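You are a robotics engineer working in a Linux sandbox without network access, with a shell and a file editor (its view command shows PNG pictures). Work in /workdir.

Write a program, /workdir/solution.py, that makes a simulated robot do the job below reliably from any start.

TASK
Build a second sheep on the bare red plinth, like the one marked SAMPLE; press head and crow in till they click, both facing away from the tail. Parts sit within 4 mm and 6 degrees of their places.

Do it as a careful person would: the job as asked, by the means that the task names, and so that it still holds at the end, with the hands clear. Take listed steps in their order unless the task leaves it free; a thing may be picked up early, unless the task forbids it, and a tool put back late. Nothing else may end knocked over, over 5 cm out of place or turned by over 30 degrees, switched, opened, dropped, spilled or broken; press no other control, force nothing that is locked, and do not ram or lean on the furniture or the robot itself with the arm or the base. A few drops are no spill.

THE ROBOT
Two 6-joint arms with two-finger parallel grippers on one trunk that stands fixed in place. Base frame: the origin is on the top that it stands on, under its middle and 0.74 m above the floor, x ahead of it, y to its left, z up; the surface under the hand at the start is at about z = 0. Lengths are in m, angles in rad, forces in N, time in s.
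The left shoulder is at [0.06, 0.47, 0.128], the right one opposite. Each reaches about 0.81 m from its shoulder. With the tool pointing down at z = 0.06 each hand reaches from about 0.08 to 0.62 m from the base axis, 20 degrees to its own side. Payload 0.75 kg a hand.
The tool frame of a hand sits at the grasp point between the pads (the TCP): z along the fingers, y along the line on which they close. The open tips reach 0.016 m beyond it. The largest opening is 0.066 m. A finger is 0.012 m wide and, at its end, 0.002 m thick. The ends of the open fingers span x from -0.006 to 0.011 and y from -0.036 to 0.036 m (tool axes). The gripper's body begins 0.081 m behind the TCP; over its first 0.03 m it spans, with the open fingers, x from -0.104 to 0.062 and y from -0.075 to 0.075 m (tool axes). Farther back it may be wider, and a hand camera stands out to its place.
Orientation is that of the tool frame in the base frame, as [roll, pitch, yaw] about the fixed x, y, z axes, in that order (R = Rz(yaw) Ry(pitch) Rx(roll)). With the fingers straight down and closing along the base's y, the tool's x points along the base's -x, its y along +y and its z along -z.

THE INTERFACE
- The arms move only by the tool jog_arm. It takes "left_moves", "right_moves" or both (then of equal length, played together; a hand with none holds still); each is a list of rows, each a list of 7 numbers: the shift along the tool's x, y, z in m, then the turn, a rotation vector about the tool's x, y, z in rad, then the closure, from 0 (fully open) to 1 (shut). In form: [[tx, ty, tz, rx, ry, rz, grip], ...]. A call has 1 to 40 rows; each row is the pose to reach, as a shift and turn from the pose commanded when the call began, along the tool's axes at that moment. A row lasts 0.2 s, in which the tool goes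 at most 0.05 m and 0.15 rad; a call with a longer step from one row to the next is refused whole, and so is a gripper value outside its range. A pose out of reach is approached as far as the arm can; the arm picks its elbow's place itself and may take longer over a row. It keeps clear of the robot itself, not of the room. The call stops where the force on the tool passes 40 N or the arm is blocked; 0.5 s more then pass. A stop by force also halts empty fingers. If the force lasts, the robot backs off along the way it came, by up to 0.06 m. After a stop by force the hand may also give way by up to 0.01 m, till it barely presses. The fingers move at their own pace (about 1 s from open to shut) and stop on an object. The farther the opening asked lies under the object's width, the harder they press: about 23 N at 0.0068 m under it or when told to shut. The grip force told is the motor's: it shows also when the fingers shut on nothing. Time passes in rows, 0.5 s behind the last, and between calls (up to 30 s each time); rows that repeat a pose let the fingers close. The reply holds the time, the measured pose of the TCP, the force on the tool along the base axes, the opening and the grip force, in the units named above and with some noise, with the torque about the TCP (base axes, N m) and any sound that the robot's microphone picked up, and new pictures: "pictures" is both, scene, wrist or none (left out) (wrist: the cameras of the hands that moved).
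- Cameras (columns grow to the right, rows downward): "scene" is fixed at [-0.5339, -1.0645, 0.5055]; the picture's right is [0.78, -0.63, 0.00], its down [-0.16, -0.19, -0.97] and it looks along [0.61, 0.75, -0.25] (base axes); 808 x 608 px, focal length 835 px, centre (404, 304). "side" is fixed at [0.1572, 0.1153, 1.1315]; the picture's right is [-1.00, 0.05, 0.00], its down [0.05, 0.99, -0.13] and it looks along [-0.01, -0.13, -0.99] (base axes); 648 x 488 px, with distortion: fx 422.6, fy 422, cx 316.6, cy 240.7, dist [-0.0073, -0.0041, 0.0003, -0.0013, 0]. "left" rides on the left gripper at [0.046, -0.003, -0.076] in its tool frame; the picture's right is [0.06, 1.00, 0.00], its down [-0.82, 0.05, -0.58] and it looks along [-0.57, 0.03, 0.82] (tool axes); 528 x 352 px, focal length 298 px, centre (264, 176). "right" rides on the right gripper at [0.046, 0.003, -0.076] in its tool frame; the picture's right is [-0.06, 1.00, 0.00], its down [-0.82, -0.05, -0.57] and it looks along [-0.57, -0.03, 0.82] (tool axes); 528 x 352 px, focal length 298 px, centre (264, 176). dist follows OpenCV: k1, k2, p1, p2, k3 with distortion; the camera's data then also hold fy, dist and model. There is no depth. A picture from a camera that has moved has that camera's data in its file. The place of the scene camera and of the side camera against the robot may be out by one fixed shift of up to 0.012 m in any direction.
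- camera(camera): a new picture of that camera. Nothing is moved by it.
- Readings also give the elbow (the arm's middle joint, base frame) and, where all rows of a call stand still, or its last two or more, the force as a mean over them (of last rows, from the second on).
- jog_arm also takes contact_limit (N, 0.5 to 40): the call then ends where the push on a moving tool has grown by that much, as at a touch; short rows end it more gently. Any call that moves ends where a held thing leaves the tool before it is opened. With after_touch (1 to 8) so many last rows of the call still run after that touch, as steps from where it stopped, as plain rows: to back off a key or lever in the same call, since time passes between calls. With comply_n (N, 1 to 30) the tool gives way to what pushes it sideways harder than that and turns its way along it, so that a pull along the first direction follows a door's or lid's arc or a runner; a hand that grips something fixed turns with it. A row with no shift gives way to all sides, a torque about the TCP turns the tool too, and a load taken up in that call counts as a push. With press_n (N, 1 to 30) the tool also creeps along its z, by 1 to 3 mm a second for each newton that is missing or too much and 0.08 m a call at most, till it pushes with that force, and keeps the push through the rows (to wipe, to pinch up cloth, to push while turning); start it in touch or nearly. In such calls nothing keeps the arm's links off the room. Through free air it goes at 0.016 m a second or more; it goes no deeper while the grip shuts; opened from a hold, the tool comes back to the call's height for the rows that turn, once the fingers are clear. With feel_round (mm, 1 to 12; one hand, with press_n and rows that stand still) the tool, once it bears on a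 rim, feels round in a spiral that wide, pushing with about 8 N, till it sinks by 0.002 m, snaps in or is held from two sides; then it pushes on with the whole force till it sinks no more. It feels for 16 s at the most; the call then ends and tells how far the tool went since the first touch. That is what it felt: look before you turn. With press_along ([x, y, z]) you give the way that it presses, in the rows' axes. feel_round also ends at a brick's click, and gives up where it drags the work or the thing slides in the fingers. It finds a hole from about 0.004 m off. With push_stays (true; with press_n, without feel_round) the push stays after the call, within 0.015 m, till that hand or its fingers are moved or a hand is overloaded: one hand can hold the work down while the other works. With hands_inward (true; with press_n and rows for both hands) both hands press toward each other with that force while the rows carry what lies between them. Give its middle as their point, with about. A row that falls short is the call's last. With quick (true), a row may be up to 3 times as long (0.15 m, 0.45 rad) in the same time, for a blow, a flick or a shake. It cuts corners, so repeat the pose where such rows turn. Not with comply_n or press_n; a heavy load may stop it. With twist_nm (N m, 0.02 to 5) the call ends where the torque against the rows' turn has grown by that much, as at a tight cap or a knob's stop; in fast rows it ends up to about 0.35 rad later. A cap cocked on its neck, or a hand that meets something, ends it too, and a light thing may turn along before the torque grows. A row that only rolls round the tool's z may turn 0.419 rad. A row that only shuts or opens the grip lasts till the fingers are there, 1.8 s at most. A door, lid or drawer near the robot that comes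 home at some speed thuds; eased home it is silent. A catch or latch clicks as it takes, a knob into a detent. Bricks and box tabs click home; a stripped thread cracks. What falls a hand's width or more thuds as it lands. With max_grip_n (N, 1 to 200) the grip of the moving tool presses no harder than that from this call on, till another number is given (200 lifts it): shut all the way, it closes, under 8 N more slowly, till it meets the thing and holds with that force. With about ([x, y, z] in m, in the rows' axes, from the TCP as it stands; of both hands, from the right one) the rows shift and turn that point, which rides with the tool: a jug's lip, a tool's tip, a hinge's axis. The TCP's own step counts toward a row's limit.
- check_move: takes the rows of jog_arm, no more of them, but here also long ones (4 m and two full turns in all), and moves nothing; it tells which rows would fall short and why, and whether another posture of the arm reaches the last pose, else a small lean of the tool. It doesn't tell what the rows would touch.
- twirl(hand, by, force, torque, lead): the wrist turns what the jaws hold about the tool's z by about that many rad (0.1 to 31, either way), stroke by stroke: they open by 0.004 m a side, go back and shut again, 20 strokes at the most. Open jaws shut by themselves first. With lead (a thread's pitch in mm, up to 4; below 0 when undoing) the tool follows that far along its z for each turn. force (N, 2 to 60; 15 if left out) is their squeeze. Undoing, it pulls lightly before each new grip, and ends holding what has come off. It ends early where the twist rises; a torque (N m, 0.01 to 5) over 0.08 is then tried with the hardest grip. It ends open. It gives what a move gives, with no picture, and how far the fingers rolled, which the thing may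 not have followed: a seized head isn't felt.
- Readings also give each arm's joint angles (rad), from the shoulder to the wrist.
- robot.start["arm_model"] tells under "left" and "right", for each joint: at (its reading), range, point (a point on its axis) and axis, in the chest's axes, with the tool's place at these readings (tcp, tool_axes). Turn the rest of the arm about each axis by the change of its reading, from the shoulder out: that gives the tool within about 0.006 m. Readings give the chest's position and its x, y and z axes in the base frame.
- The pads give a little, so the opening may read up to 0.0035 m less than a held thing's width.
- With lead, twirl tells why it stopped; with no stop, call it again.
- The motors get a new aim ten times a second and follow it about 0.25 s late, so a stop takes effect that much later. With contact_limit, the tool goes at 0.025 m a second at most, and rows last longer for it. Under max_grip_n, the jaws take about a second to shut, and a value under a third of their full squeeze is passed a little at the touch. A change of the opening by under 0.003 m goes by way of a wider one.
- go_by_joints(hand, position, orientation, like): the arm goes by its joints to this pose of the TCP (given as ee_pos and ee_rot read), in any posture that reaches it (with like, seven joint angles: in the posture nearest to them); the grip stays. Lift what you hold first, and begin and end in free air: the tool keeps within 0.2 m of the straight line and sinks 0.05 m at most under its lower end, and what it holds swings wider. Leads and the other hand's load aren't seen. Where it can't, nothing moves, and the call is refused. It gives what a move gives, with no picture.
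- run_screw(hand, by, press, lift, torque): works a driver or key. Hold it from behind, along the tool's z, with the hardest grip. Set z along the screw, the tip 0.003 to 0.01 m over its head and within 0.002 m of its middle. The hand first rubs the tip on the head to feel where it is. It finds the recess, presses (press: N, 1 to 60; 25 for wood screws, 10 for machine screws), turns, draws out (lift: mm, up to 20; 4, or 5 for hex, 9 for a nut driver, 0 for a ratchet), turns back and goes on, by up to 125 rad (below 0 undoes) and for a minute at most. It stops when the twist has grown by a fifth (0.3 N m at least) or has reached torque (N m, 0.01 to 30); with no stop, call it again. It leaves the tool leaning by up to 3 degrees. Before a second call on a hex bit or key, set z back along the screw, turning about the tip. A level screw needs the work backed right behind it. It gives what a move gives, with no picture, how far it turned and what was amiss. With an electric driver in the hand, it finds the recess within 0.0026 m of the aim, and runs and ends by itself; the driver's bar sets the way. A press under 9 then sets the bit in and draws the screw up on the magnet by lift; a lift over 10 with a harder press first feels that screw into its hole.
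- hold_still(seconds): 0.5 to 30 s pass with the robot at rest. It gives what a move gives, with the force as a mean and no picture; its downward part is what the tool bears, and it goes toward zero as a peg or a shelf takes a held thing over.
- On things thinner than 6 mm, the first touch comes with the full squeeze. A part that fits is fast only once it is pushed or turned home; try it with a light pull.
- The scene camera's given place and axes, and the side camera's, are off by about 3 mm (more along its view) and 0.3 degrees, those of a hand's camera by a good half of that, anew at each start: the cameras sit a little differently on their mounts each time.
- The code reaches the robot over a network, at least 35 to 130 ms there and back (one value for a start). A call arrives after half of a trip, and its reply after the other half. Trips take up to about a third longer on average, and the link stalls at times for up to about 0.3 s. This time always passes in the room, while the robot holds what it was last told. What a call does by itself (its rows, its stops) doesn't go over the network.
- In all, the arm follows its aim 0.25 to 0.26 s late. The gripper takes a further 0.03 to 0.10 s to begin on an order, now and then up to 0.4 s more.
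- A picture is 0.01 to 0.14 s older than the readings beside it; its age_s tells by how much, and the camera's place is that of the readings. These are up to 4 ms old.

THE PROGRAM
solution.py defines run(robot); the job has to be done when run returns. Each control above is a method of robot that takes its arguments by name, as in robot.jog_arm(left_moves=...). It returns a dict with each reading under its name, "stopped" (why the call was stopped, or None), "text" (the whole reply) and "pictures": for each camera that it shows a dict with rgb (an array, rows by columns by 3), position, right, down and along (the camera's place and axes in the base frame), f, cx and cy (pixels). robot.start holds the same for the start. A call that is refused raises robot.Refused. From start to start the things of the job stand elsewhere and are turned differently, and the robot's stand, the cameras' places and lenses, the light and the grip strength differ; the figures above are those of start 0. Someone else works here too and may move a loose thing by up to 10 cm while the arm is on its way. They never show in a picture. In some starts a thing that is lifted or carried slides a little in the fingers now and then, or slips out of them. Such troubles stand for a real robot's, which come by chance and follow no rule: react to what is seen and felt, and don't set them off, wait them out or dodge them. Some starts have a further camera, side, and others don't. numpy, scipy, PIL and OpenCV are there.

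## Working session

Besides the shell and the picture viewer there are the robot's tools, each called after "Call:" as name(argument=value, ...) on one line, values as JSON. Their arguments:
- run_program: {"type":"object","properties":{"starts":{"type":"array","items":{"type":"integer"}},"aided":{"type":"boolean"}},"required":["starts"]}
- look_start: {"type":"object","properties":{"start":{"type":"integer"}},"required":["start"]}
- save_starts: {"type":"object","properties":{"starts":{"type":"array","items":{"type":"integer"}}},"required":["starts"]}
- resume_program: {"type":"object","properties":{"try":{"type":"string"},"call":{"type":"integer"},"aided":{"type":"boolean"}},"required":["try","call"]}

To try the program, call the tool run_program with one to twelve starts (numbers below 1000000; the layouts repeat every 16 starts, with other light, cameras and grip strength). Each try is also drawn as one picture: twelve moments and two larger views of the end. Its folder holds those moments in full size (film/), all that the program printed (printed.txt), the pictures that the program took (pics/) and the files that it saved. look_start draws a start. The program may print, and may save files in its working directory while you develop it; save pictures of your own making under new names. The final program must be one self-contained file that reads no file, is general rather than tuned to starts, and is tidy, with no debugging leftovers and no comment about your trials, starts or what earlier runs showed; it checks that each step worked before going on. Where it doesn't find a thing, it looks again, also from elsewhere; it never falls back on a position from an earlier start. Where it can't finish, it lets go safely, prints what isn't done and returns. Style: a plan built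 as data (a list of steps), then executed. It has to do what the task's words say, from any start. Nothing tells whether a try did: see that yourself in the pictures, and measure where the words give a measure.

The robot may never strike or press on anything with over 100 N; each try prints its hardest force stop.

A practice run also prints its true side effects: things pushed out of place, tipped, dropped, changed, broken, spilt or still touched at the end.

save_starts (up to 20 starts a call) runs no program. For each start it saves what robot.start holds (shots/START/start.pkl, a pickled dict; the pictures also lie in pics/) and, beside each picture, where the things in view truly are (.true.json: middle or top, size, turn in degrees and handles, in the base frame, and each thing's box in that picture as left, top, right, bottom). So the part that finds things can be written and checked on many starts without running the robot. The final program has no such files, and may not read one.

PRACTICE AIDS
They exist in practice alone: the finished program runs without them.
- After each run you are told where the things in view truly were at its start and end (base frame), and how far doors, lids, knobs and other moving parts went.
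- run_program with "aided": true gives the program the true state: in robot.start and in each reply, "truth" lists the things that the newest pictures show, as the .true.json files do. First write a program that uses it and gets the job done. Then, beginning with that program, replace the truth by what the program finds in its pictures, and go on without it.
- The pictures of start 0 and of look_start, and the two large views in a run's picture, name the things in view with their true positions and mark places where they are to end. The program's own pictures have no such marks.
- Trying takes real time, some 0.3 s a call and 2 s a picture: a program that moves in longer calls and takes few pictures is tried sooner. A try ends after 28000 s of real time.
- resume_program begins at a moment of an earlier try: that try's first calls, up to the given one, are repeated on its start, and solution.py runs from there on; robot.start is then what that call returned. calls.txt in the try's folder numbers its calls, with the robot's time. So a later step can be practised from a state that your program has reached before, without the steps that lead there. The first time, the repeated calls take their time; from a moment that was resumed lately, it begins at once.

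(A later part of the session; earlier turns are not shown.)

```bash
cd /workdir; cat src/a_geometry.py src/b_shapes.py src/c_things.py
```

```text
import functools
import itertools
from dataclasses import dataclass, replace

import cv2
import numpy as np
from scipy.spatial import ConvexHull, cKDTree
from scipy.spatial.transform import Rotation

MM = 0.001
DEG = np.pi / 180
UP = np.array([0.0, 0.0, 1.0])


class Setback(Exception):
    """A step did not work; it may be tried again after a new look."""


# ---------------------------------------------------------------- geometry

def turn(vector):
    return Rotation.from_rotvec(vector).as_matrix()


def rotvec(R):
    return Rotation.from_matrix(R).as_rotvec()


def rx(a):
    c, s = np.cos(a), np.sin(a)
    return np.array([[1, 0, 0], [0, c, -s], [0, s, c]])


def ry(a):
    c, s = np.cos(a), np.sin(a)
    return np.array([[c, 0, s], [0, 1, 0], [-s, 0, c]])


def rz(a):
    c, s = np.cos(a), np.sin(a)
    return np.array([[c, -s, 0], [s, c, 0], [0, 0, 1]])


def pose(R=np.eye(3), p=(0, 0, 0)):
    T = np.eye(4)
    T[:3, :3], T[:3, 3] = R, p
    return T


def shift(x=0.0, y=0.0, z=0.0):
    return pose(p=(x, y, z))


def inv(T):
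    return pose(T[:3, :3].T, -T[:3, :3].T @ T[:3, 3])


def apply(T, points):
    return np.asarray(points) @ T[:3, :3].T + T[:3, 3]


def nudge(T, v):
    """T turned by v[:3] and shifted by v[3:], in its own axes."""
    return T @ pose(turn(v[:3]), v[3:])


def between(A, B):
    """The nudge that takes A to B."""
    D = inv(A) @ B
    return np.r_[rotvec(D[:3, :3]), D[:3, 3]]


def norm(v):
    return np.linalg.norm(v, axis=-1)


def unit(v):
    return v / norm(v)[..., None]


def angle(a, b):
    return np.arctan2(norm(np.cross(a, b)), np.dot(a, b))


def wrap(a):
    return (a + np.pi) % (2 * np.pi) - np.pi


def heading(T):
    return np.arctan2(T[1, 0], T[0, 0])


def upright(T, z=0.0):
    return pose(rz(heading(T)), (T[0, 3], T[1, 3], z))


def sphere_points(n):
    k = np.arange(n) + 0.5
    z, a = 1 - 2 * k / n, k * np.pi * (3 - 5 ** 0.5)
    return np.c_[np.sqrt(1 - z * z) * np.cos(a), np.sqrt(1 - z * z) * np.sin(a), z]


# ------------------------------------------------------------------ shapes
# Every thing is a list of convex solids of one colour each; sizes are in mm.

class Solid:
    def __init__(self, colour, corners, axes=np.eye(3), centre=(0, 0, 0)):
        self.colour = colour
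        self.points = (np.asarray(corners, float) @ axes.T + centre) * MM
        hull = ConvexHull(self.points)
        self.triangles = self.points[hull.simplices]
        self.normals = hull.equations[:, :3]
        self.planes = np.unique(hull.equations.round(7), axis=0)
        self.low, self.high = self.points.min(0), self.points.max(0)
        self.middle = (self.low + self.high) / 2
        self.radius = norm(self.points - self.middle).max()

    def distance(self, points):
        """Signed distance, a little short beyond edges and corners."""
        return (points @ self.planes[:, :3].T + self.planes[:, 3]).max(-1)

    def clearance(self, points, radii, horizon):
        near = np.abs(points - self.middle) - (self.high - self.middle) < (radii + horizon)[:, None]
        near = near.all(1)
        return (self.distance(points[near]) - radii[near]).min(initial=horizon)

    def hides(self, eye, points):
        """Which of the points lie in or behind this solid, seen from eye."""
        rays = points - eye
        hidden = norm(np.cross(rays, self.middle - eye)) < self.radius * norm(rays)
        if hidden.any():
            a = self.planes[:, :3] @ eye + self.planes[:, 3] + 0.1 * MM
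            b = rays[hidden] @ self.planes[:, :3].T
            with np.errstate(divide="ignore", invalid="ignore"):
                t = -a / b
            hidden[hidden] = np.where(b < 0, t, 0).max(1) < np.where(b > 0, t, 1).min(1).clip(max=1)
        return hidden

    def moved(self, T):
        return Solid(self.colour, apply(T, self.points) / MM)


def ellipsoid(colour, centre, radii, axes=np.eye(3)):
    return Solid(colour, sphere_points(260 if max(radii) > 3 else 40) * radii, axes, centre)


def lathe(colour, profile, centre=(0, 0, 0), axes=np.eye(3)):
    a = np.arange(28) * np.pi / 14
    rings = [np.c_[r * np.cos(a), r * np.sin(a), np.full(28, z)] for r, z in profile]
    return Solid(colour, np.vstack(rings), axes, centre)


def box(colour, xs, ys, zs, centre=(0, 0, 0), axes=np.eye(3)):
    return Solid(colour, list(itertools.product(xs, ys, zs)), axes, centre)


def hole(x, y, z, radius):
    return lathe("hole", [(radius, z - 0.05), (radius, z + 0.05)], (x, y, 0))


def pillow(colour, levels, squareness):
    """A stack of rounded rectangles, each given as half length, half width and height."""
    a = np.arange(40) * np.pi / 20
    ring = np.c_[np.cos(a), np.sin(a)]
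    ring /= np.linalg.norm(ring, squareness, axis=1)[:, None]
    return Solid(colour, np.vstack([np.c_[ring * (x, y), np.full(40, z)] for x, y, z in levels]))


class Shape:
    def __init__(self, solids):
        self.solids = solids
        self.points = np.vstack([s.points for s in solids])
        self.low, self.high = self.points.min(0), self.points.max(0)
        self.middle = (self.low + self.high) / 2
        self.radius = norm(self.points - self.middle).max()

    def distance(self, points):
        return np.min([s.distance(points) for s in self.solids], axis=0)

    def clearance(self, points, radii, horizon):
        """The least distance to some balls, or the horizon if that is less."""
        near = np.abs(points - self.middle) - (self.high - self.middle) < (radii + horizon)[:, None]
        near = near.all(1)
        return min(s.clearance(points[near], radii[near], horizon) for s in self.solids) if near.any() else horizon

    @functools.cache
    def skin(self, spacing):
        """Even samples of the outer surface: points, normals and colours."""
        rng = np.random.default_rng(0)
        found = []
        for solid in self.solids:
            corners = solid.triangles
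            area = norm(np.cross(corners[:, 1] - corners[:, 0], corners[:, 2] - corners[:, 0])) / 2
            face = rng.choice(len(area), int(12 * area.sum() / spacing ** 2) + 8, p=area / area.sum())
            points = np.einsum("nk,nkj->nj", rng.dirichlet([1, 1, 1], len(face)), corners[face])
            tree, keep = cKDTree(points), np.ones(len(face), bool)
            for k, point in enumerate(points):
                if keep[k]:
                    keep[tree.query_ball_point(point, 0.75 * spacing)] = False
                    keep[k] = True
            points, normals = points[keep], solid.normals[face[keep]]
            outside = self.distance(points + 0.3 * MM * normals) > 0
            found.append((points[outside], normals[outside], np.full(outside.sum(), solid.colour, "U8")))
        return [np.concatenate(column) for column in zip(*found)]


# ------------------------------------------------------------------ things
# Head and crow have their origin where the peg begins; x is the way they face.

PLINTH_TOP, RACK_TOP, BODY_TOP, BELLY = 40, 28, 60, 85
LEG_LENGTH, LEG_DEPTH, RACK_FLOOR, PEG_LENGTH = 80, 20, 8, 14
LEG_HOLES = [(31, 12.5), (31, -12.5), (-31, 12.5), (-31, -12.5)]
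RACK_HOLES = [(26, 26), (26, -26), (-26, 26), (-26, -26)]
SOCKETS = {"head": 33, "crow": -24}

PEG = lathe("wood", [(2.8, -PEG_LENGTH), (4, 1.2 - PEG_LENGTH), (4, 0.5)])
HEAD = Shape([
    PEG,
    lathe("black", [(10.9, 0), (10.9, 22)]),
    ellipsoid("black", (12, 0, 28), (24.8, 12.8, 14), ry(17.5 * DEG)),
    *[ellipsoid("black", (-4, side * 18, 33), (5.4, 9.8, 2.4), rx(-side * 25.5 * DEG)) for side in (-1, 1)],
    ellipsoid("wool", (0, 0, 42), (11, 11, 6))])
CROW = Shape([
    PEG,
    lathe("brown", [(8, 0), (8, 4)]),
    lathe("brown", [(3, 1), (3, 24)]),
    ellipsoid("black", (-2, 0, 26), (22.9, 9, 11.5), ry(-21.7 * DEG)),
    ellipsoid("black", (16, 0, 39.8), (8.45, 8.45, 8.45)),
    lathe("yellow", [(3.3, 0), (0.1, 12)], (24, 0, 40), ry(90 * DEG)),
    box("black", (-14.7, 14.7), (-2.9, 2.9), (-4, 4), (-30.5, 0, 17.5), ry(-22.9 * DEG))])
LEG = Shape([lathe("black", [(3.9, 0), (5, 1.2), (5, LEG_LENGTH - 1.2), (3.9, LEG_LENGTH)])])
BODY = Shape([
    pillow("wool", [(52.6, 23.8, 0), (58.3, 26.9, 8), (60.8, 28.2, 19), (61.3, 28.5, 30),
                    (60.8, 28.2, 41), (58.3, 26.9, 52), (52.6, 23.8, BODY_TOP)], 3.42),
    ellipsoid("wool", (-63.6, 0, 33.7), (9.3, 7.9, 13)),
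    *[hole(x, 0, BODY_TOP, 5.25) for x in SOCKETS.values()]])
PLINTH = Shape([box("red", (-90, 90), (-55, 55), (0, PLINTH_TOP)),
                *[hole(x, y, PLINTH_TOP, 5) for x, y in LEG_HOLES]])
RACK = Shape([box("wood", (-45, 45), (-45, 45), (0, RACK_TOP)), *[hole(x, y, RACK_TOP, 5.5) for x, y in RACK_HOLES]])
BLOCK = Shape([box("wood", (-70, 70), (-30, 30), (0, 24)), *[hole(x, 0, 24, 4) for x in (-45, 45)]])
LANTERN = Shape([lathe("black", [(82, 0), (82, 22)]), lathe("black", [(78, 150), (78, 163)]),
                 lathe("other", [(72, 22), (72, 150)]), lathe("other", [(74, 163), (74, 190), (20, 229)])])


def leg_seat(k):
    return shift(*np.r_[LEG_HOLES[k], PLINTH_TOP - LEG_DEPTH] * MM)


def socket(name):
    return shift(SOCKETS[name] * MM, 0, BODY_TOP * MM)


BODY_SEAT = shift(z=BELLY * MM)
SAMPLE = Shape([solid.moved(T) for shape, T in [
    (PLINTH, shift()), *[(LEG, leg_seat(k)) for k in range(4)], (BODY, BODY_SEAT),
    (HEAD, BODY_SEAT @ socket("head")), (CROW, BODY_SEAT @ socket("crow"))]
    for solid in shape.solids if solid.colour not in ("hole", "wood")])

# The robot's own fixed parts, in the base frame.
SHOULDERS = {"left": np.array([0.06, 0.47, 0.128]), "right": np.array([0.06, -0.47, 0.128])}
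TRUNK = Shape([
    lathe("other", [(45, 0), (45, 35), (30, 95)]),
    lathe("other", [(24, 0), (24, 560)], (0, 0, 70), ry(-20 * DEG)),
    *[lathe("other", profile, (x / MM, y / MM, 0)) for x, y, _ in SHOULDERS.values()
      for profile in ([(108, 0), (108, 15)], [(66, 0), (66, 85), (50, 160)])]])

# The bench's fittings, measured from the rack that is fixed to it.
WALLS = np.array([0.43, 0.325])
FITTINGS = Shape([
    Solid("other", [(x, y, z) for x, z in ((258, 0), (430, 0), (430, 270), (365, 270)) for y in (-885, -455)]),
    lathe("other", [(35, 0), (35, 128)], (40, -745, 0))])


@functools.cache
def fingers(gap):
    """The tapered fingers, in the tool's frame, at an opening in mm."""
    return Shape([Solid("black", [(x, side * (gap / 2 + y), z) for z, xs, ys in
                                  ((16.4, (-1.5, 8.5), (0, 1.8)), (-30, (-16.8, 17.8), (3.9, 21.8)))
                                  for x in xs for y in ys]) for side in (-1, 1)])


@functools.cache
def knuckles(gap):
    return Shape([Solid("black", [(x, side * (gap / 2 + y), z) for z, xs, ys in
                                  ((-30, (-18, 19), (2.5, 22)), (-47, (-26, 29), (3, 25)),
                                   (-58, (-28, 30), (3, 25)), (-85, (-20, 20), (3, 25)))
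                                  for x in xs for y in ys]) for side in (-1, 1)])


PALM = Shape([box("other", (-24, 24), (-79, 79), (-116, -77)), box("other", (-36, 36), (-42, 42), (-235, -77)),
              box("other", (20, 66), (-20, 20), (-120, -64)), box("other", (-116, -20), (-29, 29), (-150, -84))])
PAD = np.array([3.5, 0, 11]) * MM
```

```bash
cd /workdir; cat src/d_vision.py src/e_arm.py
```

```text
# ------------------------------------------------------------------ vision
# Colours are measured against the grey of the table: lightness, log(R/G), log(G/B).

COLOURS = {
    "black": ((-1, 0.55), (-0.25, 0.22), (-0.3, 0.24)),
    "hole": ((-1, 0.55), (-9, 9), (-9, 9)),
    "red": ((0.1, 9), (0.52, 9), (-0.3, 0.4)),
    "wood": ((0.25, 9), (0.08, 0.42), (0.15, 0.6)),
    "brown": ((0.08, 0.7), (0.16, 0.55), (0.07, 0.55)),
    "yellow": ((0.3, 9), (0.04, 0.45), (0.22, 9)),
    "wool": ((0.68, 9), (0.015, 0.14), (0.02, 0.2)),
    "pale": ((0.45, 9), (-0.2, 0.3), (-0.2, 0.27)),
}
DARK = ("black", "hole")
SOFTNESS = {"wool": (0.1, 0.014, 0.016)}


def likeness(colour, rgb):
    logs = np.log(np.maximum(rgb, 0) + 0.03)
    features = rgb.mean(-1), logs[..., 0] - logs[..., 1], logs[..., 1] - logs[..., 2]
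    like = 1
    for value, (low, high), soft in zip(features, COLOURS[colour], SOFTNESS.get(colour, (0.06, 0.04, 0.04))):
        like = like * np.clip(0.5 + np.minimum(value - low, high - value) / (4 * soft), 0, 1)
    return like


class View:
    """A picture, balanced on the table's grey, with the camera's pose T."""

    def __init__(self, picture, T, grey=None):
        self.T, self.f = T, picture["f"]
        self.centre = np.array([picture["cx"], picture["cy"]]) - 0.5
        raw = np.asarray(picture["rgb"], np.float32)[..., :3]
        self.size = np.array(raw.shape[1::-1])
        self.grey = self.table_grey(raw, grey)
        self.rgb = raw / self.grey
        self.smooth = cv2.GaussianBlur(self.rgb, (0, 0), 0.7)
        self.free = np.ones(raw.shape[:2], np.uint8)
        self.maps, self.doubt = {}, None

    @staticmethod
    def table_grey(raw, known):
        pixels = cv2.blur(raw, (3, 3))[::4, ::4].reshape(-1, 3) + 1
        light, tint = pixels.mean(1), np.diff(np.log(pixels))
        typical = np.zeros(2) if known is None else np.diff(np.log(known))
        bright = light > 0.45 * np.percentile(light, 90)
        for width in (0.25, 0.12, 0.06) if known is None else (0.06,):
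            plain = bright & (np.abs(tint - typical).max(1) < width)
            if plain.sum() < 300:
                return np.full(3, 130, np.float32) if known is None else known
            typical = np.median(tint[plain], axis=0)
        return np.median(pixels[plain], axis=0).astype(np.float32)

    def project(self, points):
        """Pixels of points given in the camera's frame."""
        return points[..., :2] / np.maximum(points[..., 2:], 0.002) * self.f + self.centre

    def pixels(self, points):
        return self.project(apply(inv(self.T), points))

    def ray(self, pixel):
        return unit(np.r_[(pixel - self.centre) / self.f, 1]) @ self.T[:3, :3].T

    def read(self, image, pixels):
        """Nearest values of a one-channel image; 0 outside the picture."""
        inside = ((pixels > 0) & (pixels < self.size - 1)).all(-1)
        u = np.rint(pixels * inside[..., None]).astype(np.intp)
        return image[u[..., 1], u[..., 0]] * inside

    def paint(self, image, solid, T, value):
        """Fill in the outline of a solid whose pose in the camera's frame is T."""
        points = apply(T, solid.points)
        if points[:, 2].min() > 0.002:
            outline = cv2.convexHull(self.project(points).clip(-4000, 4000).astype(np.float32))
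            cv2.fillConvexPoly(image, np.rint(outline * 8).astype(np.int32), value, shift=3)

    def like(self, colour):
        if colour not in self.maps:
            self.maps[colour] = likeness(colour, self.smooth).astype(np.float32)
        return self.maps[colour]


@dataclass
class Edges:
    """Contour samples: model points, outward normals and places in the picture, colours."""
    points: np.ndarray
    normals: np.ndarray
    pixels: np.ndarray
    colours: np.ndarray


def contour(shape, T, view, others=()):
    """The visible colour borders of a shape whose pose in the camera's frame is T."""
    found = []
    for solid in shape.solids:
        seen = apply(T, solid.points)
        if solid.colour == "other" or seen[:, 2].min() < 0.01:
            continue
        uv = view.project(seen)
        ring = cv2.convexHull(uv.astype(np.float32), returnPoints=False)[:, 0]
        sides = uv[np.roll(ring, -1)] - uv[ring]
        ends = np.r_[0, norm(sides).cumsum()]
        n = int(np.clip(ends[-1] / 3.5, 6, 220))
        along = (np.arange(n) + 0.5) / n * ends[-1]
        k = np.searchsorted(ends, along) - 1
        t = ((along - ends[k]) / (ends[k + 1] - ends[k]))[:, None]
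        points = solid.points[ring[k]] * (1 - t) + solid.points[np.roll(ring, -1)[k]] * t
        found.append((points, unit(sides[k, ::-1] * [1, -1]), np.full(n, solid.colour, "U8")))
    if not found:
        return Edges(np.zeros((0, 3)), np.zeros((0, 2)), np.zeros((0, 2)), np.zeros(0, "U8"))
    points, normals, colours = (np.concatenate(c) for c in zip(*found))
    seen = apply(T, points)
    pixels = view.project(seen)
    keep = np.ones(len(points), bool)
    for step in (-2, 3):
        keep &= view.read(view.free, pixels + step * normals) > 0
    beyond = np.c_[(pixels + 2 * normals - view.centre) / view.f, np.ones(len(points))] * 3
    for owner, place in [(shape, T), *others]:
        back = inv(place)
        for solid in owner.solids:
            if solid.colour != "hole":
                keep[keep] = ~solid.hides(back[:3, 3], apply(back, seen[keep]))
            same = keep & ((colours == solid.colour) | np.isin(colours, DARK) & (solid.colour in DARK))
            keep[same] = ~solid.hides(back[:3, 3], apply(back, beyond[same]))
    return Edges(points[keep], normals[keep], pixels[keep], colours[keep])


def find_edges(view, edges, reach):
    """For each sample the offset of the matching edge along its normal, and its strength."""
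    steps = np.arange(-reach - 4, reach + 2.6, 0.5)
    grid = (edges.pixels[:, None] + steps[:, None] * edges.normals[:, None]).astype(np.float32)
    line = cv2.remap(view.smooth, grid, None, cv2.INTER_LINEAR, borderMode=cv2.BORDER_REPLICATE)
    deeper, inside, outside = line[:, :-11], line[:, 3:-8], line[:, 11:]
    after, before = line[:, 8:-3], line[:, 6:-5]
    sharp, fits = norm(after - before) / 3 ** 0.5, np.zeros(inside.shape[:2])
    for colour in set(edges.colours):
        k = edges.colours == colour
        fits[k] = likeness(colour, inside[k])
        if colour in DARK:
            sharp[k] = (after[k].max(-1) - before[k].max(-1)).clip(0)
            fits[k] = np.maximum(fits[k], likeness(colour, deeper[k]))
        elif colour == "wool":
            fits[k] = np.maximum(fits[k], 0.5 * likeness("pale", deeper[k]))
        else:
            fits[k] *= 1 - 0.8 * likeness(colour, outside[k])
    steps = steps[7:-4]
    strength = (fits * sharp / (0.3 + np.minimum(inside.mean(-1), outside.mean(-1))))[:, 1:-1]
    strength *= (sharp[:, 1:-1] >= sharp[:, :-2]) & (sharp[:, 1:-1] > sharp[:, 2:])
    strength *= view.read(view.free, grid[:, 8:-5])
    best = (np.sqrt(strength) * np.exp(-0.5 * (steps[1:-1] / reach) ** 2)).argmax(1)
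    rows = np.arange(len(best))
    a, b, c = (sharp[rows, best + i] for i in range(3))
    offset = steps[best + 1] + 0.25 * ((c - a) / np.maximum(2 * b - a - c, 1e-6)).clip(-1, 1)
    return offset, np.clip(strength[rows, best] / 0.06 - 0.3, 0, 1)


def edge_equations(shape, T, view, reach, others=()):
    """Normal equations for a nudge of T; also the samples' colours and how well each fits."""
    edges = contour(shape, T, view, others)
    if len(edges.points) < 4:
        return np.zeros((6, 6)), np.zeros(6), edges.colours, np.zeros(len(edges.colours))
    offset, weight = find_edges(view, edges, reach)
    seen = apply(T, edges.points)
    push = np.c_[edges.normals, -(edges.normals * seen[:, :2]).sum(1) / seen[:, 2]] * view.f / seen[:, 2:]
    push = push @ T[:3, :3]
    J = np.c_[np.cross(edges.points, push), push]
    matches = weight * (np.abs(offset) < 1.3)
    weight = weight / (1 + (offset / (0.25 * reach)) ** 2) / (0.6 + 0.25 * reach) ** 2
    return J.T @ (J * weight[:, None]), J.T @ (weight * offset), edges.colours, matches


def spread(degrees, millimetres):
    """A 6 x 6 covariance of a nudge."""
    return np.diag(np.r_[np.ones(3) * degrees * DEG, np.ones(3) * millimetres * MM] ** 2)


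def carry(T):
    """Takes a nudge of A to the equal nudge of A @ T."""
    R, p = T[:3, :3].T, T[:3, 3]
    return np.block([[R, np.zeros((3, 3))], [-R @ np.cross(np.eye(3), p), R]])


def level_spread(T, degrees, millimetres):
    """The covariance of a nudge of T, given along the base's axes."""
    A = carry(pose(T[:3, :3]))
    return A @ spread(np.array(degrees), np.array(millimetres)) @ A.T


@dataclass
class Sighting:
    """A thing's pose in the frame of one view's camera, and what the edges there say of it."""
    view: View
    T: np.ndarray
    H: np.ndarray
    g: np.ndarray
    colours: np.ndarray
    matches: np.ndarray


@dataclass
class Fit:
    T: np.ndarray
    covariance: np.ndarray
    sightings: list

    def matched(self, colour=None):
        return sum(s.matches[(s.colours == colour) | (colour is None)].sum() for s in self.sightings)

    def share(self, colour=None):
        samples = sum(((s.colours == colour) | (colour is None)).sum() for s in self.sightings)
        return self.matched(colour) / (samples + 6)

    @property
    def support(self):
        return self.share()


def fit_pose(shape, T, views, doubt, reaches=(10, 6, 4, 3, 2, 2), others=(), first=None):
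    """Refine the pose T of a shape on its edges in some views; doubt is T's covariance."""
    start, T = T, T if first is None else first
    own, prior = [np.zeros(6) for _ in views], np.linalg.inv(doubt)
    for reach in reaches:
        H, g = prior.copy(), prior @ between(T, start)
        sightings, gains = [], []
        for view, extra in zip(views, own):
            back = inv(view.T)
            seen = nudge(back @ T, extra)
            s = Sighting(view, seen, *edge_equations(shape, seen, view, reach, [(o, back @ P) for o, P in others]))
            A = carry(back @ T)
            K = np.linalg.inv(s.H + np.linalg.inv(A @ view.doubt @ A.T))
            pull = s.g + s.H @ extra
            H, g = H + s.H - s.H @ K @ s.H, g + pull - s.H @ K @ pull
            sightings.append(s)
            gains.append((K, pull))
        step = np.linalg.solve(H, g)
        own = [K @ (pull - s.H @ step) for s, (K, pull) in zip(sightings, gains)]
        T = nudge(T, step)
    for s, extra in zip(sightings, own):
        seen = nudge(inv(s.view.T) @ T, extra)
        s.T, s.g = seen, s.g - s.H @ between(s.T, seen)
    return Fit(T, np.linalg.inv(H), sightings)


def colour_scores(skin, Rs, ps, views, maps):
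    """For many poses: the picture area whose colour they explain, less the area they get wrong."""
    points, normals, kinds = skin
    total = np.zeros(len(Rs))
    for view, layers in zip(views, maps):
        R = (view.T[:3, :3].T @ Rs).transpose(0, 2, 1).astype(np.float32)
        seen = points @ R + ((ps - view.T[:3, 3]) @ view.T[:3, :3]).astype(np.float32)[:, None]
        depth = seen[..., 2].clip(0.03)
        area = (-np.einsum("nmk,nmk->nm", normals @ R, seen)).clip(0) / depth ** 3
        u, v = ((seen[..., k] / depth * view.f + view.centre[k] + 0.5).clip(0, view.size[k] - 1).astype(np.intp)
                for k in (0, 1))
        total += (area * layers[kinds, v, u]).sum(1)
    return total


def propose(shape, colour, views, masks, orientations, allowed, tumbling, count, rng):
    """Distinct poses on the table at which the shape's colours lie on those in the views."""
    points, normals, colours = shape.skin(shape.radius / 8)
    keep = np.isin(colours, list(COLOURS))
    names, kinds = np.unique(colours[keep], return_inverse=True)
    skin = points[keep].astype(np.float32), normals[keep].astype(np.float32), kinds
    maps = [np.array([(2 * view.like(name) - 1) * mask for name in names]) for view, mask in zip(views, masks)]
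    view = views[-1]
    rows, columns = np.nonzero((view.like(colour) > 0.6) * masks[-1])
    if len(rows) < 60:
        return []
    picks = rng.integers(len(rows), size=len(orientations))
    rays = np.c_[(np.c_[columns, rows][picks] - view.centre) / view.f, np.ones(len(picks))] @ view.T[:3, :3].T
    anchors = np.einsum("nij,nj->ni", orientations, rng.choice(points[colours == colour], len(picks)))
    lifts = -(orientations[:, 2] @ shape.points[::5].T).min(1) if tumbling else np.zeros(len(picks))
    reach = (lifts + anchors[:, 2] - view.T[2, 3]) / rays[:, 2].clip(max=-0.05)
    ps = view.T[:3, 3] + reach[:, None] * rays - anchors
    Rs, ps = orientations[allowed(ps)], ps[allowed(ps)]
    turning, shifting = ((1, 1, 1), (1, 1, 0.7)) if tumbling else ((0, 0, 1), (1, 1, 0))
    for kept, size in ((4 * count, 1), (3 * count, 0.7), (2 * count, 0.45), (2 * count, 0.3), (count, 0)):
        if not len(Rs):
            return []
        scores = np.concatenate([colour_scores(skin, Rs[k:k + 1000], ps[k:k + 1000], views, maps)
                                 for k in range(0, len(Rs), 1000)])
        middles, best = ps + Rs @ shape.middle, []
        while len(best) < kept and scores.max() > 0:
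            k = scores.argmax()
            best.append(k)
            alike = (norm(middles - middles[k]) < 0.4 * shape.radius) & ((Rs * Rs[k]).sum((1, 2)) > 2.7)
            scores[alike] = 0
        if size == 0 or not best:
            return [pose(Rs[k], ps[k]) for k in best]
        jitter = rng.normal(size=(len(best) * 50, 6)) * size
        jitter[::50] = 0
        Rs = turn(jitter[:, :3] * turning * 0.2) @ Rs[best].repeat(50, 0)
        ps = middles[best].repeat(50, 0) + jitter[:, 3:] * shifting * 0.1 * shape.radius - Rs @ shape.middle


# -------------------------------------------------------------------- arms

UPPER_ARM, FOREARM, HAND, CRANK = 0.3059, 0.3, 0.1997, 0.1959
JOINT_LOW = np.array([-2.9, -0.9, 0.3, -2.85, 0.3, -2.95])
JOINT_HIGH = np.array([2.9, 1.17, 2.75, 2.85, 2.13, 2.95])
DOWN = np.diag([-1.0, 1.0, -1.0])
WIDE = 66


def skeleton(hand, q):
    """Elbow, wrist and tool pose at the joint angles q."""
    elbow = SHOULDERS[hand] + (rz(q[0]) @ ry(q[1] + CRANK))[:, 2] * UPPER_ARM
    R = rz(q[0]) @ ry(q[1] + q[2])
    wrist = elbow + R[:, 2] * FOREARM
    R = R @ rz(q[3]) @ ry(q[4]) @ rz(q[5])
    return elbow, wrist, pose(R, wrist + R[:, 2] * HAND)


def joints_for(hand, T):
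    """Joint angles for a tool pose; the elbow's is out of range where the pose is out of reach."""
    w = T[:3, 3] - HAND * T[:3, 2] - SHOULDERS[hand]
    bend = np.arccos(np.clip((w @ w - UPPER_ARM ** 2 - FOREARM ** 2) / (2 * UPPER_ARM * FOREARM), -1, 1))
    lean = np.arctan2(np.hypot(*w[:2]), w[2]) - np.arctan2(FOREARM * np.sin(bend), UPPER_ARM + FOREARM * np.cos(bend))
    waist = np.arctan2(w[1], w[0])
    M = (rz(waist) @ ry(lean + bend)).T @ T[:3, :3]
    return np.array([waist, lean - CRANK, bend + CRANK, np.arctan2(M[1, 2], M[0, 2]),
                     np.arccos(np.clip(M[2, 2], -1, 1)), np.arctan2(M[2, 1], -M[2, 0])])


def joint_room(q):
    return np.minimum(q - JOINT_LOW, JOINT_HIGH - q).min()


def shoulder_load(q):
    """The torque of the arm's weight on the shoulder, in N m."""
    fore = q[1] + q[2]
    lean = np.cos(fore) * np.cos(q[3]) * np.sin(q[4]) + np.sin(fore) * np.cos(q[4])
    return 5.76 * np.sin(q[1] + CRANK) + 3.62 * np.sin(fore) + 0.69 * lean


def trailing(q, way):
    """How far each joint rests from its command after turning one way or the other."""
    return DEG * np.where(way > 0, [-0.18, 0, -0.05, -0.25, -0.33, -0.2],
                          [0.18, 0.4 + 0.27 * shoulder_load(q), 1.1, 0.22, 0.17, 0.28])


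class Arm:
    """One arm. Poses are true ones: the readings put right by the calibration in errors."""

    def __init__(self, robot, hand):
        self.robot, self.hand = robot, hand
        self.errors = np.zeros(7)
        self.read(robot.start)
        self.command, self.aim, self.way, self.trim = self.q, self.q, np.zeros(6), np.zeros((2, 6))
        self.synced, self.grip = False, 0.0
        picture = robot.start["pictures"][hand]
        camera = pose(np.column_stack([picture[k] for k in ("right", "down", "along")]), picture["position"])
        self.mount = inv(self.reading) @ pose(turn(rotvec(camera[:3, :3])), camera[:3, 3])
        self.nominal_mount, self.mount_support = self.mount, 0.3
        self.grey, self.load = None, None

    def read(self, reply):
        self.reply = reply
        R = Rotation.from_euler("xyz", reply[self.hand + "_ee_rot"]).as_matrix()
        self.reading = pose(R, reply[self.hand + "_ee_pos"])
        self.q = joints_for(self.hand, self.reading)
        self.gap = reply[self.hand + "_finger_gap"] / MM
        self.force = np.array(reply[self.hand + "_contact_force"])

    def tool_at(self, q, errors=None):
        return skeleton(self.hand, q + self.offsets(q, errors))[2]

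    def offsets(self, q, errors=None):
        errors = self.errors if errors is None else errors
        return errors[:6] + np.array([0, errors[6] * (shoulder_load(q) - 6), 0, 0, 0, 0])

    @property
    def tool(self):
        return self.tool_at(self.q)

    def joints(self, T):
        q = joints_for(self.hand, T)
        return q - self.offsets(q)

    def sync(self):
        """Make the commanded pose a known one; the arm must be in free air."""
        self.aim, self.way = self.q, np.zeros(6)
        self.command = self.q - (trailing(self.q, np.ones(6)) + trailing(self.q, -np.ones(6))) / 2
        T = skeleton(self.hand, self.command)[2]
        self.read(self.robot.go_by_joints(
            hand=self.hand, position=T[:3, 3].tolist(), like=list(self.reply[self.hand + "_joint angles"]),
            orientation=Rotation.from_matrix(T[:3, :3]).as_euler("xyz").tolist()))
        self.synced = True

    def send(self, commands, **options):
        """Play joint commands as rows."""
        for first in range(0, len(commands), 40):
            batch, origin = commands[first:first + 40], skeleton(self.hand, self.command)[2]
            steps = [between(origin, skeleton(self.hand, q)[2]) for q in batch]
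            rows = [[*v[3:].tolist(), *v[:3].tolist(), self.grip] for v in steps]
            self.read(self.robot.jog_arm(**{self.hand + "_moves": rows}, pictures="none", **options))
            if self.reply["stopped"]:
                self.command, self.aim, self.way, self.synced = self.q, self.q, np.zeros(6), False
                raise Setback(f"the {self.hand} arm was stopped: {self.reply['stopped']}")
            self.command = batch[-1]

    def follow(self, route, pace=0.04):
        """Take the joints through the route, commanding each ahead by as much as it trails."""
        commands, aim, way = [self.command], self.aim, self.way
        for goal in route:
            step = goal - aim
            turning = (np.sign(step) != way) & ((np.abs(step) > 0.08 * DEG) | (way == 0))
            way = np.where(turning, np.where(step > 0, 1, -1), way)
            ahead = np.where(way > 0, *self.trim)
            if turning[:3].any() and pace < 0.03:
                commands += self.in_rows(commands[-1], aim - trailing(aim, way) - ahead, 0.04)
            aim = np.where(step * way > 0, goal, aim)
            commands += self.in_rows(commands[-1], aim - trailing(aim, way) - ahead, pace)
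        self.send(commands[1:])
        self.aim, self.way = aim, way

    def in_rows(self, a, b, pace):
        for n in itertools.count(1):
            marks = np.linspace(a, b, n + 1)
            poses = [skeleton(self.hand, q)[2] for q in marks]
            steps = np.array([between(A, B) for A, B in zip(poses, poses[1:])])
            if norm(steps[:, 3:]).max() < pace and norm(steps[:, :3]).max() < 0.14 and np.abs(b - a).max() < 0.25 * n:
                return list(marks[1:])

    def line(self, A, B, spacing=0.01):
        """Joint angles along the straight way from pose A to pose B."""
        v = between(A, B)
        n = int(max(norm(v[3:]) / spacing, norm(v[:3]) / 0.08)) + 1
        return [self.joints(nudge(A, v * k / n)) for k in range(1, n + 1)]

    @property
    def target(self):
        return self.tool_at(self.aim)

    def slide(self, T, pace=0.012):
        self.follow(self.line(self.target, T), pace)

    def arrive(self, T, back, point=PAD, within=0.5 * MM, tries=6):
        """Reach T from the direction back, so that a point on the tool is on that line.

        Joints stick on small steps, so every one of them gets a run-up.
        """
        goal = self.joints(T)
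        lead = self.joints(shift(*back * 0.008) @ T) - goal
        lead = np.where(lead < 0, -1, 1) * np.maximum(np.abs(lead), 0.6 * DEG)
        for attempt in range(tries):
            self.follow([goal + lead * share for share in (1, 0.65, 0.35, 0.15, 0.05, 0)], 0.025)
            miss = apply(self.tool, point) - apply(T, point)
            slack = 1 + 0.2 * attempt
            if norm(np.cross(miss, back)) < within * slack and abs(miss @ back) < 3 * within * slack:
                break
            error = (self.q - goal).clip(-0.6 * DEG, 0.6 * DEG)
            self.trim += np.array([lead < 0, lead > 0]) * error / (1.3 + 0.5 * attempt)
        return miss

    def open(self, gap=WIDE):
        self.set_grip(1 - gap / WIDE)

    def set_grip(self, grip, **options):
        self.grip = float(np.clip(grip, 0, 1))
        self.send([self.command], **options)

    def snap(self):
        view = View(self.robot.camera(camera=self.hand)["pictures"][self.hand], self.tool @ self.mount, self.grey)
        view.arm, view.q, view.gap = self, self.q, round(self.gap, 1)
        return view

    def mask(self, view, solids, border):
        view.free[:] = 1
        for solid in solids:
            view.paint(view.free, solid, inv(self.mount), 0)
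        view.free = cv2.erode(view.free, np.ones((border, border), np.uint8))

    def mask_fingers(self, view):
        self.mask(view, fingers(view.gap).solids + knuckles(view.gap).solids, 5)

    def fit_mount(self, view):
        """Find where the camera sits from the outline of the fingers."""
        self.mask(view, knuckles(view.gap).solids, 31)
        still, view.T, view.doubt = view.T, np.eye(4), spread(0.001, 0.01)
        fits = [fit_pose(fingers(view.gap), inv(self.nominal_mount), [view], spread(0.17, 1.7),
                         (8, 6, 4, 3, 2, 2), first=inv(shift(x * MM, y * MM) @ self.nominal_mount))
                for x in (0, -2.5, 2.5) for y in (0, -2.5, 2.5)]
        best = max(fits, key=lambda fit: fit.support)
        if best.support > self.mount_support:
            self.mount, self.mount_support = inv(best.T), best.support
        view.T = still
```

```bash
cd /workdir; cat src/f_world.py src/g_space.py src/h_grips.py
```

```text
# ------------------------------------------------------------- calibration

CAMERA_DOUBT = spread(0.15, np.array([0.6, 0.6, 1.2]))


class Calibration:
    """A Kalman filter for the joints' reading errors and the places of upright landmarks."""

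    def __init__(self, arms, landmarks):
        self.slots = {arm: np.arange(7) + 7 * k for k, arm in enumerate(arms)}
        self.slots.update({thing: np.arange(3) + 7 * len(arms) + 3 * k for k, thing in enumerate(landmarks)})
        sigmas = [0.5, 0.8, 0.8, 2.5, 2.5, 2.5, 0.05] * len(arms)
        self.P = np.diag(np.r_[np.array(sigmas) * DEG, np.ones(3 * len(landmarks))] ** 2)
        self.x, self.placed = np.zeros(len(self.P)), set()

    def camera(self, view, x):
        return view.arm.tool_at(view.q, x[self.slots[view.arm]]) @ view.arm.mount

    def slopes(self, function, x, slots):
        J, base = np.zeros((6, len(x))), function(x)
        for k in slots:
            J[:, k] = between(base, function(x + 1e-5 * np.eye(len(x))[k])) / 1e-5
        return J

    def refresh(self, view):
        """Give a view the best present pose of its camera, and that pose's covariance."""
        J = self.slopes(lambda x: self.camera(view, x), self.x, self.slots[view.arm])
        view.T, view.doubt = self.camera(view, self.x), CAMERA_DOUBT + J @ self.P @ J.T

    def learn(self, thing, sighting):
        view, mine = sighting.view, self.slots[thing]
        A = carry(sighting.T)
        K = np.linalg.inv(sighting.H + np.linalg.inv(A @ CAMERA_DOUBT @ A.T))
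        H, g = sighting.H - sighting.H @ K @ sighting.H, sighting.g - sighting.H @ K @ sighting.g
        best = np.linalg.solve(H + 1e-2 * np.eye(6), g)

        def expected(x):
            return inv(self.camera(view, x)) @ pose(rz(x[mine[2]]), (*x[mine[:2]], 0))

        for moved in [False] * (thing in self.placed) + [True]:
            start, P = self.x.copy(), self.P.copy()
            if moved:
                T = view.T @ sighting.T
                start[mine], P[mine], P[:, mine] = (*T[:2, 3], heading(T)), 0, 0
                P[mine, mine] = 1
            x, prior = start, np.linalg.inv(P)
            for _ in range(3):
                J = self.slopes(expected, x, [*mine, *self.slots[view.arm]])
                miss = best - between(sighting.T, expected(x))
                x = x + np.linalg.solve(prior + J.T @ H @ J, prior @ (start - x) + J.T @ H @ miss)
            miss = best - between(sighting.T, expected(x))
            if miss @ H @ miss + (x - start) @ prior @ (x - start) < 20:
                self.x, self.P = x, np.linalg.inv(prior + J.T @ H @ J)
                self.placed.add(thing)
                view.arm.errors = x[self.slots[view.arm]]
                self.refresh(view)
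                return


# ------------------------------------------------------------------- world

@dataclass(eq=False)
class Thing:
    """T is in the base frame, or in that of the thing or arm that it is on."""
    name: str
    shape: Shape
    colour: str
    mark: str
    rests: tuple = ()
    symmetry: int = 1
    T: np.ndarray = None
    on: object = None
    sighting: Sighting = None
    lost: bool = False

    @property
    def pose(self):
        if self.on is None:
            return self.T
        return (self.on.tool if isinstance(self.on, Arm) else self.on.pose) @ self.T

    def put(self, T, on=None):
        self.on, self.sighting, self.lost = on, None, False
        self.T = T if on is None else inv(on.tool if isinstance(on, Arm) else on.pose) @ T

    def rides(self, other):
        return self is other or self.on is other or isinstance(self.on, Thing) and self.on.rides(other)

    @property
    def cloud(self):
        return apply(self.pose, self.shape.skin(np.clip(self.shape.radius / 16, 0.003, 0.012))[0])


def lying(up):
    """An orientation in which the given axis of a thing points up."""
    up = unit(np.array(up, float))
    return turn(unit(np.cross(up, UP)) * angle(up, UP))


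HEAD_RESTS = tuple(lying((-0.382, side * 0.839, 0.388)) for side in (-1, 1))
CROW_RESTS = tuple(lying((0.125, side * 0.991, 0.035)) for side in (-1, 1))


class World:
    """What is known of the things on the bench."""

    def __init__(self, arms):
        self.rack = Thing("rack", RACK, "wood", "black", symmetry=4)
        self.block = Thing("block", BLOCK, "wood", "hole", symmetry=2)
        self.sample = Thing("sample", SAMPLE, "red", "black")
        self.plinth = Thing("plinth", PLINTH, "red", "hole", symmetry=2)
        self.body = Thing("body", BODY, "wool", "hole")
        self.lantern = Thing("lantern", LANTERN, "black", "black")
        self.head = Thing("head", HEAD, "black", "black", HEAD_RESTS)
        self.crow = Thing("crow", CROW, "black", "black", CROW_RESTS)
        self.legs = [Thing("leg", LEG, "black", "black", T=shift(x * MM, y * MM, RACK_FLOOR * MM), on=self.rack)
                     for x, y in RACK_HOLES]
        self.trunk = Thing("trunk", TRUNK, "other", "other", T=shift())
        self.fittings = Thing("fittings", FITTINGS, "other", "other")
        self.loose = [self.rack, self.sample, self.plinth, self.block, self.body, self.lantern, self.head, self.crow]
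        self.arms = arms
        self.calibration = Calibration(arms, [self.rack, self.sample, self.plinth, self.block])
        self.corner, self.rng = np.array([0.65, 0.55]), np.random.default_rng(0)

    @property
    def things(self):
        def known(thing):
            return thing.T is not None and (not isinstance(thing.on, Thing) or known(thing.on))
        return [thing for thing in [*self.loose, *self.legs, self.trunk, self.fittings] if known(thing)]

    def whole(self, thing):
        """The shape of a thing with all that sits on it."""
        def solids(part, T):
            own = [solid.moved(T) for solid in part.shape.solids] if part is not thing else list(part.shape.solids)
            return own + [s for p in self.loose + self.legs if p.on is part for s in solids(p, T @ p.T)]
        found = solids(thing, shift())
        return thing.shape if len(found) == len(thing.shape.solids) else Shape(found)

    def others(self, thing, view):
        """The things that may hide a thing in a view."""
        return [(other.shape, other.pose) for other in self.things if not other.rides(thing)
                and not (isinstance(other.on, Arm) and other.on is not view.arm)]

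    def on_bench(self, places):
        return ((places[:, :2] > (0.03, -0.45)) & (places[:, :2] < self.corner + 0.03)).all(1)

    def convincing(self, thing, fit, samples=25):
        return fit.support > 0.45 and fit.matched() > samples and fit.share(thing.mark) > 0.35

    def accept(self, thing, fit):
        """Take a fit as the thing's place. What a new calibration shifts is shifted with it."""
        for sighting in fit.sightings:
            if thing in self.calibration.slots and sighting.matches.sum() > 40:
                self.calibration.learn(thing, sighting)
        last = fit.sightings[-1]
        if thing is self.body and thing.on is self.plinth:
            thing, last = self.plinth, replace(last, T=last.T @ inv(thing.T))
        thing.put(last.view.T @ last.T, thing.on)
        if thing.on is None:
            thing.sighting = last
        for other in self.loose:
            if other.sighting:
                self.calibration.refresh(other.sighting.view)
                other.T = other.sighting.view.T @ other.sighting.T
        if self.rack.T is not None:
            self.fittings.T = shift(*self.rack.T[:2, 3])
            self.corner = self.rack.T[:2, 3] + WALLS

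    def in_sight(self, thing, view, T=None):
        """How many contour samples of a thing a view should show."""
        back = inv(view.T)
        others = [(shape, back @ P) for shape, P in self.others(thing, view)]
        return len(contour(self.whole(thing), back @ (thing.pose if T is None else T), view, others).points)

    def refit(self, thing, views, turn_by=4, shift_by=8, reaches=(12, 8, 5, 3, 2, 2), T=None):
        """Fit a thing near where it is thought to be; it may have turned and slid on its support."""
        T = thing.pose if T is None else T
        for view in views:
            self.calibration.refresh(view)
            if isinstance(thing.on, Arm):
                view.doubt = spread(0.05, 0.2)
        if isinstance(thing.on, Arm):
            A = carry(thing.T)
            slide = np.r_[0, 0, 0, T[2, :3]] * shift_by * MM
            doubt = A @ carry(shift(*-PAD)) @ spread(np.array([1, 4, 2]) * turn_by / 4, np.array([0.8, 0.4, 0.8]))
            doubt = doubt @ (A @ carry(shift(*-PAD))).T + np.outer(slide, slide)
        elif thing.rests or thing.on is not None:
            doubt = level_spread(T, (turn_by / 2, turn_by / 2, turn_by), (shift_by, shift_by, shift_by / 2))
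        else:
            T, doubt = upright(T), level_spread(T, (0.02, 0.02, turn_by), (shift_by, shift_by, 0.1))
        return fit_pose(self.whole(thing), T, views, doubt, reaches, self.others(thing, views[-1]))

    def search(self, thing, views, near=None, radius=0.05):
        """The best fit of a thing anywhere in the views, or near a place; None if none convinces."""
        masks = []
        for view in views:
            self.calibration.refresh(view)
            taken = np.zeros_like(view.free)
            for shape, T in self.others(thing, view):
                for solid in shape.solids:
                    if solid.colour in (thing.colour, "other"):
                        view.paint(taken, solid, inv(view.T) @ T, 1)
            masks.append(view.free * (1 - cv2.dilate(taken, np.ones((5, 5), np.uint8))))
            masks[-1][[0, -1]], masks[-1][:, [0, -1]] = 0, 0
        count = 6000 if thing.rests else 1500
        known = 0.0 if thing.T is None else heading(thing.T)
        orientations = turn((known + self.rng.uniform(-np.pi, np.pi, (count, 1)) / thing.symmetry) * UP)
        if thing.rests:
            tumbles = Rotation.random(count // 2, random_state=self.rng).as_matrix()
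            orientations = orientations @ np.concatenate([self.rng.choice(thing.rests, count // 2), tumbles])

        def allowed(places):
            return self.on_bench(places) & (True if near is None else norm(places[:, :2] - near[:2]) < radius)

        guesses = [thing.pose] * (near is not None) + propose(self.whole(thing), thing.colour, views, masks, orientations, allowed,
                                                              bool(thing.rests), 6 if thing.rests else 3, self.rng)
        fits = [self.refit(thing, views, 24 if thing.rests else 10, 10, (10, 8, 6, 4, 3, 2, 2), T) for T in guesses]
        fits = [fit for fit in fits if self.convincing(thing, fit, 25 if thing.rests else 50)]
        return max(fits, key=lambda fit: fit.support * fit.matched() ** 0.5, default=None)

    def notice(self, view):
        """Take in a wide view: look for what is missing and learn from the landmarks."""
        for thing in self.loose:
            self.calibration.refresh(view)
            if thing.T is None:
                fit = self.search(thing, [view])
            elif thing in self.calibration.slots and self.in_sight(thing, view) > 60:
                fit = self.refit(thing, [view])
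                if fit.support < 0.7:
                    fit = self.search(thing, [view], thing.T[:3, 3], 0.06)
            else:
                continue
            if fit:
                self.accept(thing, fit)

    def landmarks(self, view):
        """Bring the calibration up to date on the landmarks that a view shows."""
        for thing in (self.rack, self.sample, self.plinth, self.block):
            self.calibration.refresh(view)
            if thing.T is not None and self.in_sight(thing, view) > 60:
                fit = self.refit(thing, [view])
                if fit.support > 0.6:
                    self.accept(thing, fit)


# ------------------------------------------------------------- free space

MARGIN = 0.02


@functools.cache
def hand_balls(gap):
    """Balls that cover the hand, in the tool's frame: their centres and radii."""
    centres, radii = [], []
    for shape, spacing, radius in ((fingers(1), 0.0025, 0), (knuckles(1), 0.006, 0.002), (PALM, 0.012, 0.005)):
        points = np.vstack([shape.skin(spacing)[0], shape.points])
        if shape is not PALM:
            points[:, 1] += np.sign(points[:, 1]) * (gap - 1) / 2 * MM
        centres.append(points)
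        radii.append(np.full(len(points), float(radius)))
    return np.vstack(centres), np.concatenate(radii)


def link_balls(hand, q):
    """Balls that cover the arm from the crank of the upper arm to the hand."""
    elbow, wrist, T = skeleton(hand, q)
    crank = SHOULDERS[hand] + (rz(q[0]) @ ry(q[1]))[:, 2] * 0.3
    centres = np.vstack([crank, np.linspace(elbow, wrist, 9), wrist + 0.04 * T[:3, 2]])
    return centres, np.r_[0.035, 0.045, 0.03, 0.03, 0.03, 0.03, 0.04, 0.042, 0.045, 0.045, 0.045]


def arm_shape(arm):
    centres, radii = link_balls(arm.hand, arm.q)
    tool = apply(arm.tool, np.vstack([PALM.points, fingers(WIDE).points]))
    forearm = (centres[:, None] + radii[:, None, None] * sphere_points(30)).reshape(-1, 3)
    return Shape([Solid("other", points / MM) for points in (tool, forearm)])


class Space:
    """The room round one arm, with the spared things left out."""

    def __init__(self, world, arm, spared=()):
        self.arm, self.corner = arm, world.corner
        found = [(t.shape, t.pose) for t in world.things if t not in spared and t.on is not arm]
        found += [(arm_shape(other), shift()) for other in world.arms if other is not arm]
        self.obstacles = [(shape, inv(T)) for shape, T in found]
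        self.middles = np.array([apply(T, shape.middle) for shape, T in found])
        self.radii = np.array([shape.radius for shape, _ in found])

    def balls_clearance(self, centres, radii, horizon, floor=True):
        low, high = (centres - radii[:, None]).min(0), (centres + radii[:, None]).max(0)
        least = min(horizon, *(self.corner - high[:2]), low[2] if floor else horizon)
        for k in np.nonzero(norm(self.middles - self.middles.clip(low, high)) < self.radii + horizon)[0]:
            shape, back = self.obstacles[k]
            least = min(least, shape.clearance(apply(back, centres), radii, horizon))
        return least

    def thing_clearance(self, shape, T, horizon=MARGIN, floor=True):
        points = shape.skin(shape.radius / 14)[0]
        return self.balls_clearance(apply(T, points), np.zeros(len(points)), horizon, floor)

    def clearance(self, q, gap=None, horizon=MARGIN, laden=True):
        """How far arm, hand and load are from everything, at the joint readings q."""
        q = q + self.arm.offsets(q)
        T, load = skeleton(self.arm.hand, q)[2], self.arm.load
        centres, radii = hand_balls(round(self.arm.gap if gap is None else gap))
        return min(self.balls_clearance(apply(T, centres), radii, horizon),
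                   self.balls_clearance(*link_balls(self.arm.hand, q), horizon),
                   self.thing_clearance(load.shape, T @ load.T, horizon) if load and laden else horizon)

    def reaches(self, T, gap, horizon=MARGIN):
        """The hand's clearance at a tool pose; negative also where that is out of reach."""
        q = self.arm.joints(T)
        return self.clearance(q, gap, horizon, laden=False) if joint_room(q) > 0.03 else -1

    def raised(self, q, height):
        """Joint angles with the tool lifted to a height, leaning or drawn in if it must."""
        T = self.arm.tool_at(q)
        T[2, 3] = max(T[2, 3], height)
        return self.arm.joints(T).clip(JOINT_LOW + 0.02, JOINT_HIGH - 0.02)

    def detours(self, a, b):
        yield []
        heights = [self.arm.tool_at(q)[2, 3] for q in (a, b)]
        for rise in (0, 0.04, 0.09, 0.15, 0.22):
            top = max(heights) + rise
            first, last = ([self.raised(q, z + (top - z) * t) for t in (0.5, 1)] for q, z in zip((a, b), heights))
            yield [self.raised((a + b) / 2, top)]
            yield first + last[::-1]
            yield first + [self.raised((a + b) / 2, top)] + last[::-1]
        rng = np.random.default_rng(0)
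        for attempt in range(150):
            size = (0.15 + attempt / 150) * np.array([0.5, 0.4, 0.4, 0.6, 0.6, 0.6])
            vias = [self.raised(q + size * rng.normal(size=6), z + rng.uniform(0, 0.2))
                    for q, z in zip((a, b), heights)]
            yield vias

    def route(self, a, b):
        """Joint angles that lead from a to b with a margin, which tapers toward close ends."""
        ends = [(self.arm.tool_at(q)[:3, 3], self.clearance(q) - 2 * MM) for q in (a, b)]

        def clear(q):
            place = self.arm.tool_at(q)[:3, 3]
            return self.clearance(q) >= min(0.9 * MARGIN, *(room + 0.2 * norm(place - p) for p, room in ends))

        for vias in self.detours(a, b):
            legs = zip([a, *vias], [*vias, b])
            marks = np.vstack([np.linspace(p, q, 2 + int(np.abs(q - p) @ [40, 40, 30, 15, 15, 8])) for p, q in legs])
            if all(clear(q) for q in marks[np.argsort(np.arange(len(marks)) * 0.382 % 1)]):
                return [q for q in vias for _ in range(2)] + [b]
        raise Setback(f"no free way for the {self.arm.hand} arm")

    def hidden(self, eye, points):
        """The share of the points that the things hide from an eye."""
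        covered = np.zeros(len(points), bool)
        for shape, back in self.obstacles:
            seen = apply(back, eye), apply(back, points)
            for solid in shape.solids:
                covered |= solid.hides(*seen)
        return covered.mean()

    def viewpoint(self, points, distance, row=150, apart_from=(), lowest=0.0):
        """Joint angles for a clear view of the points, from a direction unlike the given ones."""
        arm, target, options = self.arm, points.mean(0), []
        ray = arm.mount[:3, :3] @ unit(np.array([0, (row - 176) / 298, 1]))
        for azimuth, tilt, far in itertools.product(np.arange(24) * 15, range(-40, 31, 10), (1, 1.25)):
            R = rz(azimuth * DEG) @ ry(-tilt * DEG) @ DOWN
            T = pose(R, target - R @ (arm.mount[:3, 3] + far * distance * ray))
            q, line = arm.joints(T), R @ ray
            if joint_room(q) > 0.06 and T[2, 3] > lowest:
                likeness_of_views = sum(max(0, 0.7 - angle(line, other)) for other in apart_from)
                cost = 0.15 * np.abs(q - arm.q) @ [2, 2, 2, 1, 1, 0.7] + angle(line, -UP) ** 2 + far
                options.append((cost + 4 * likeness_of_views, q, apply(T, arm.mount[:3, 3])))
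        best, best_cost = None, np.inf
        for cost, q, eye in sorted(options, key=lambda option: option[0]):
            if cost < best_cost and self.clearance(q) >= MARGIN:
                cost += 4 * self.hidden(eye, points)
                if cost < best_cost:
                    best, best_cost = q, cost
        return best


# ------------------------------------------------------------------- grips

@dataclass
class Grip:
    """The tool's pose in a thing's frame; the thing's width there and the opening to come with, in mm."""
    T: np.ndarray
    width: float
    opening: float
    cost: float = 0.0


def pinch(centre, closing, pointing):
    """The tool pose with the pads on a centre, given in mm."""
    R = np.column_stack([np.cross(closing, pointing), closing, pointing])
    return pose(R, np.array(centre) * MM - R @ PAD)


def round_grips(T, heights, width, opening, slopes):
    """Grips across the z axis of a thing at T; the slope is the tool's from that axis."""
    up = T[2, :3]
    level = np.arctan2(up[0], -up[1])
    sides = np.arange(24) * 15 if abs(up[2]) > 0.85 else np.add.outer((0, 180), (-24, -12, 0, 12, 24)).ravel()
    for side, slope, height in itertools.product(sides, slopes, heights):
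        R = rz(level + side * DEG - np.pi / 2) @ ry(slope * DEG)
        yield Grip(pinch((0, 0, height) + 1.5 * R[:, 2], R[:, 1], -R[:, 2]), width, opening)


def top_grips(centre, width, opening, slopes=(0,)):
    """Grips from above that close along a thing's y axis."""
    for side, slope in itertools.product((0, np.pi), slopes):
        R = rz(side) @ ry(slope * DEG)
        yield Grip(pinch(centre, R[:, 1], -R[:, 2]), width, opening, abs(slope) / 30)


def centred(T, grip):
    """Where a thing at T in the tool's frame gets to as the fingers shut on it."""
    G = T @ grip.T
    centre = apply(G, PAD)
    axis = np.cross(G[:3, 1], (0, 1, 0))
    return shift(centre[0], 0, centre[2]) @ pose(turn(axis)) @ shift(*-centre) @ T


def strain(q):
    return 3 * max(0.0, 0.3 - joint_room(q))


def crowding(room):
    return 2 * MM / max(room, 0.5 * MM) - 0.25


def least(rooms, enough=1 * MM):
    """The smallest of some clearances; negative as soon as one is too small."""
    smallest = np.inf
    for room in rooms:
        if room < enough:
            return -1
        smallest = min(smallest, room)
    return smallest
```

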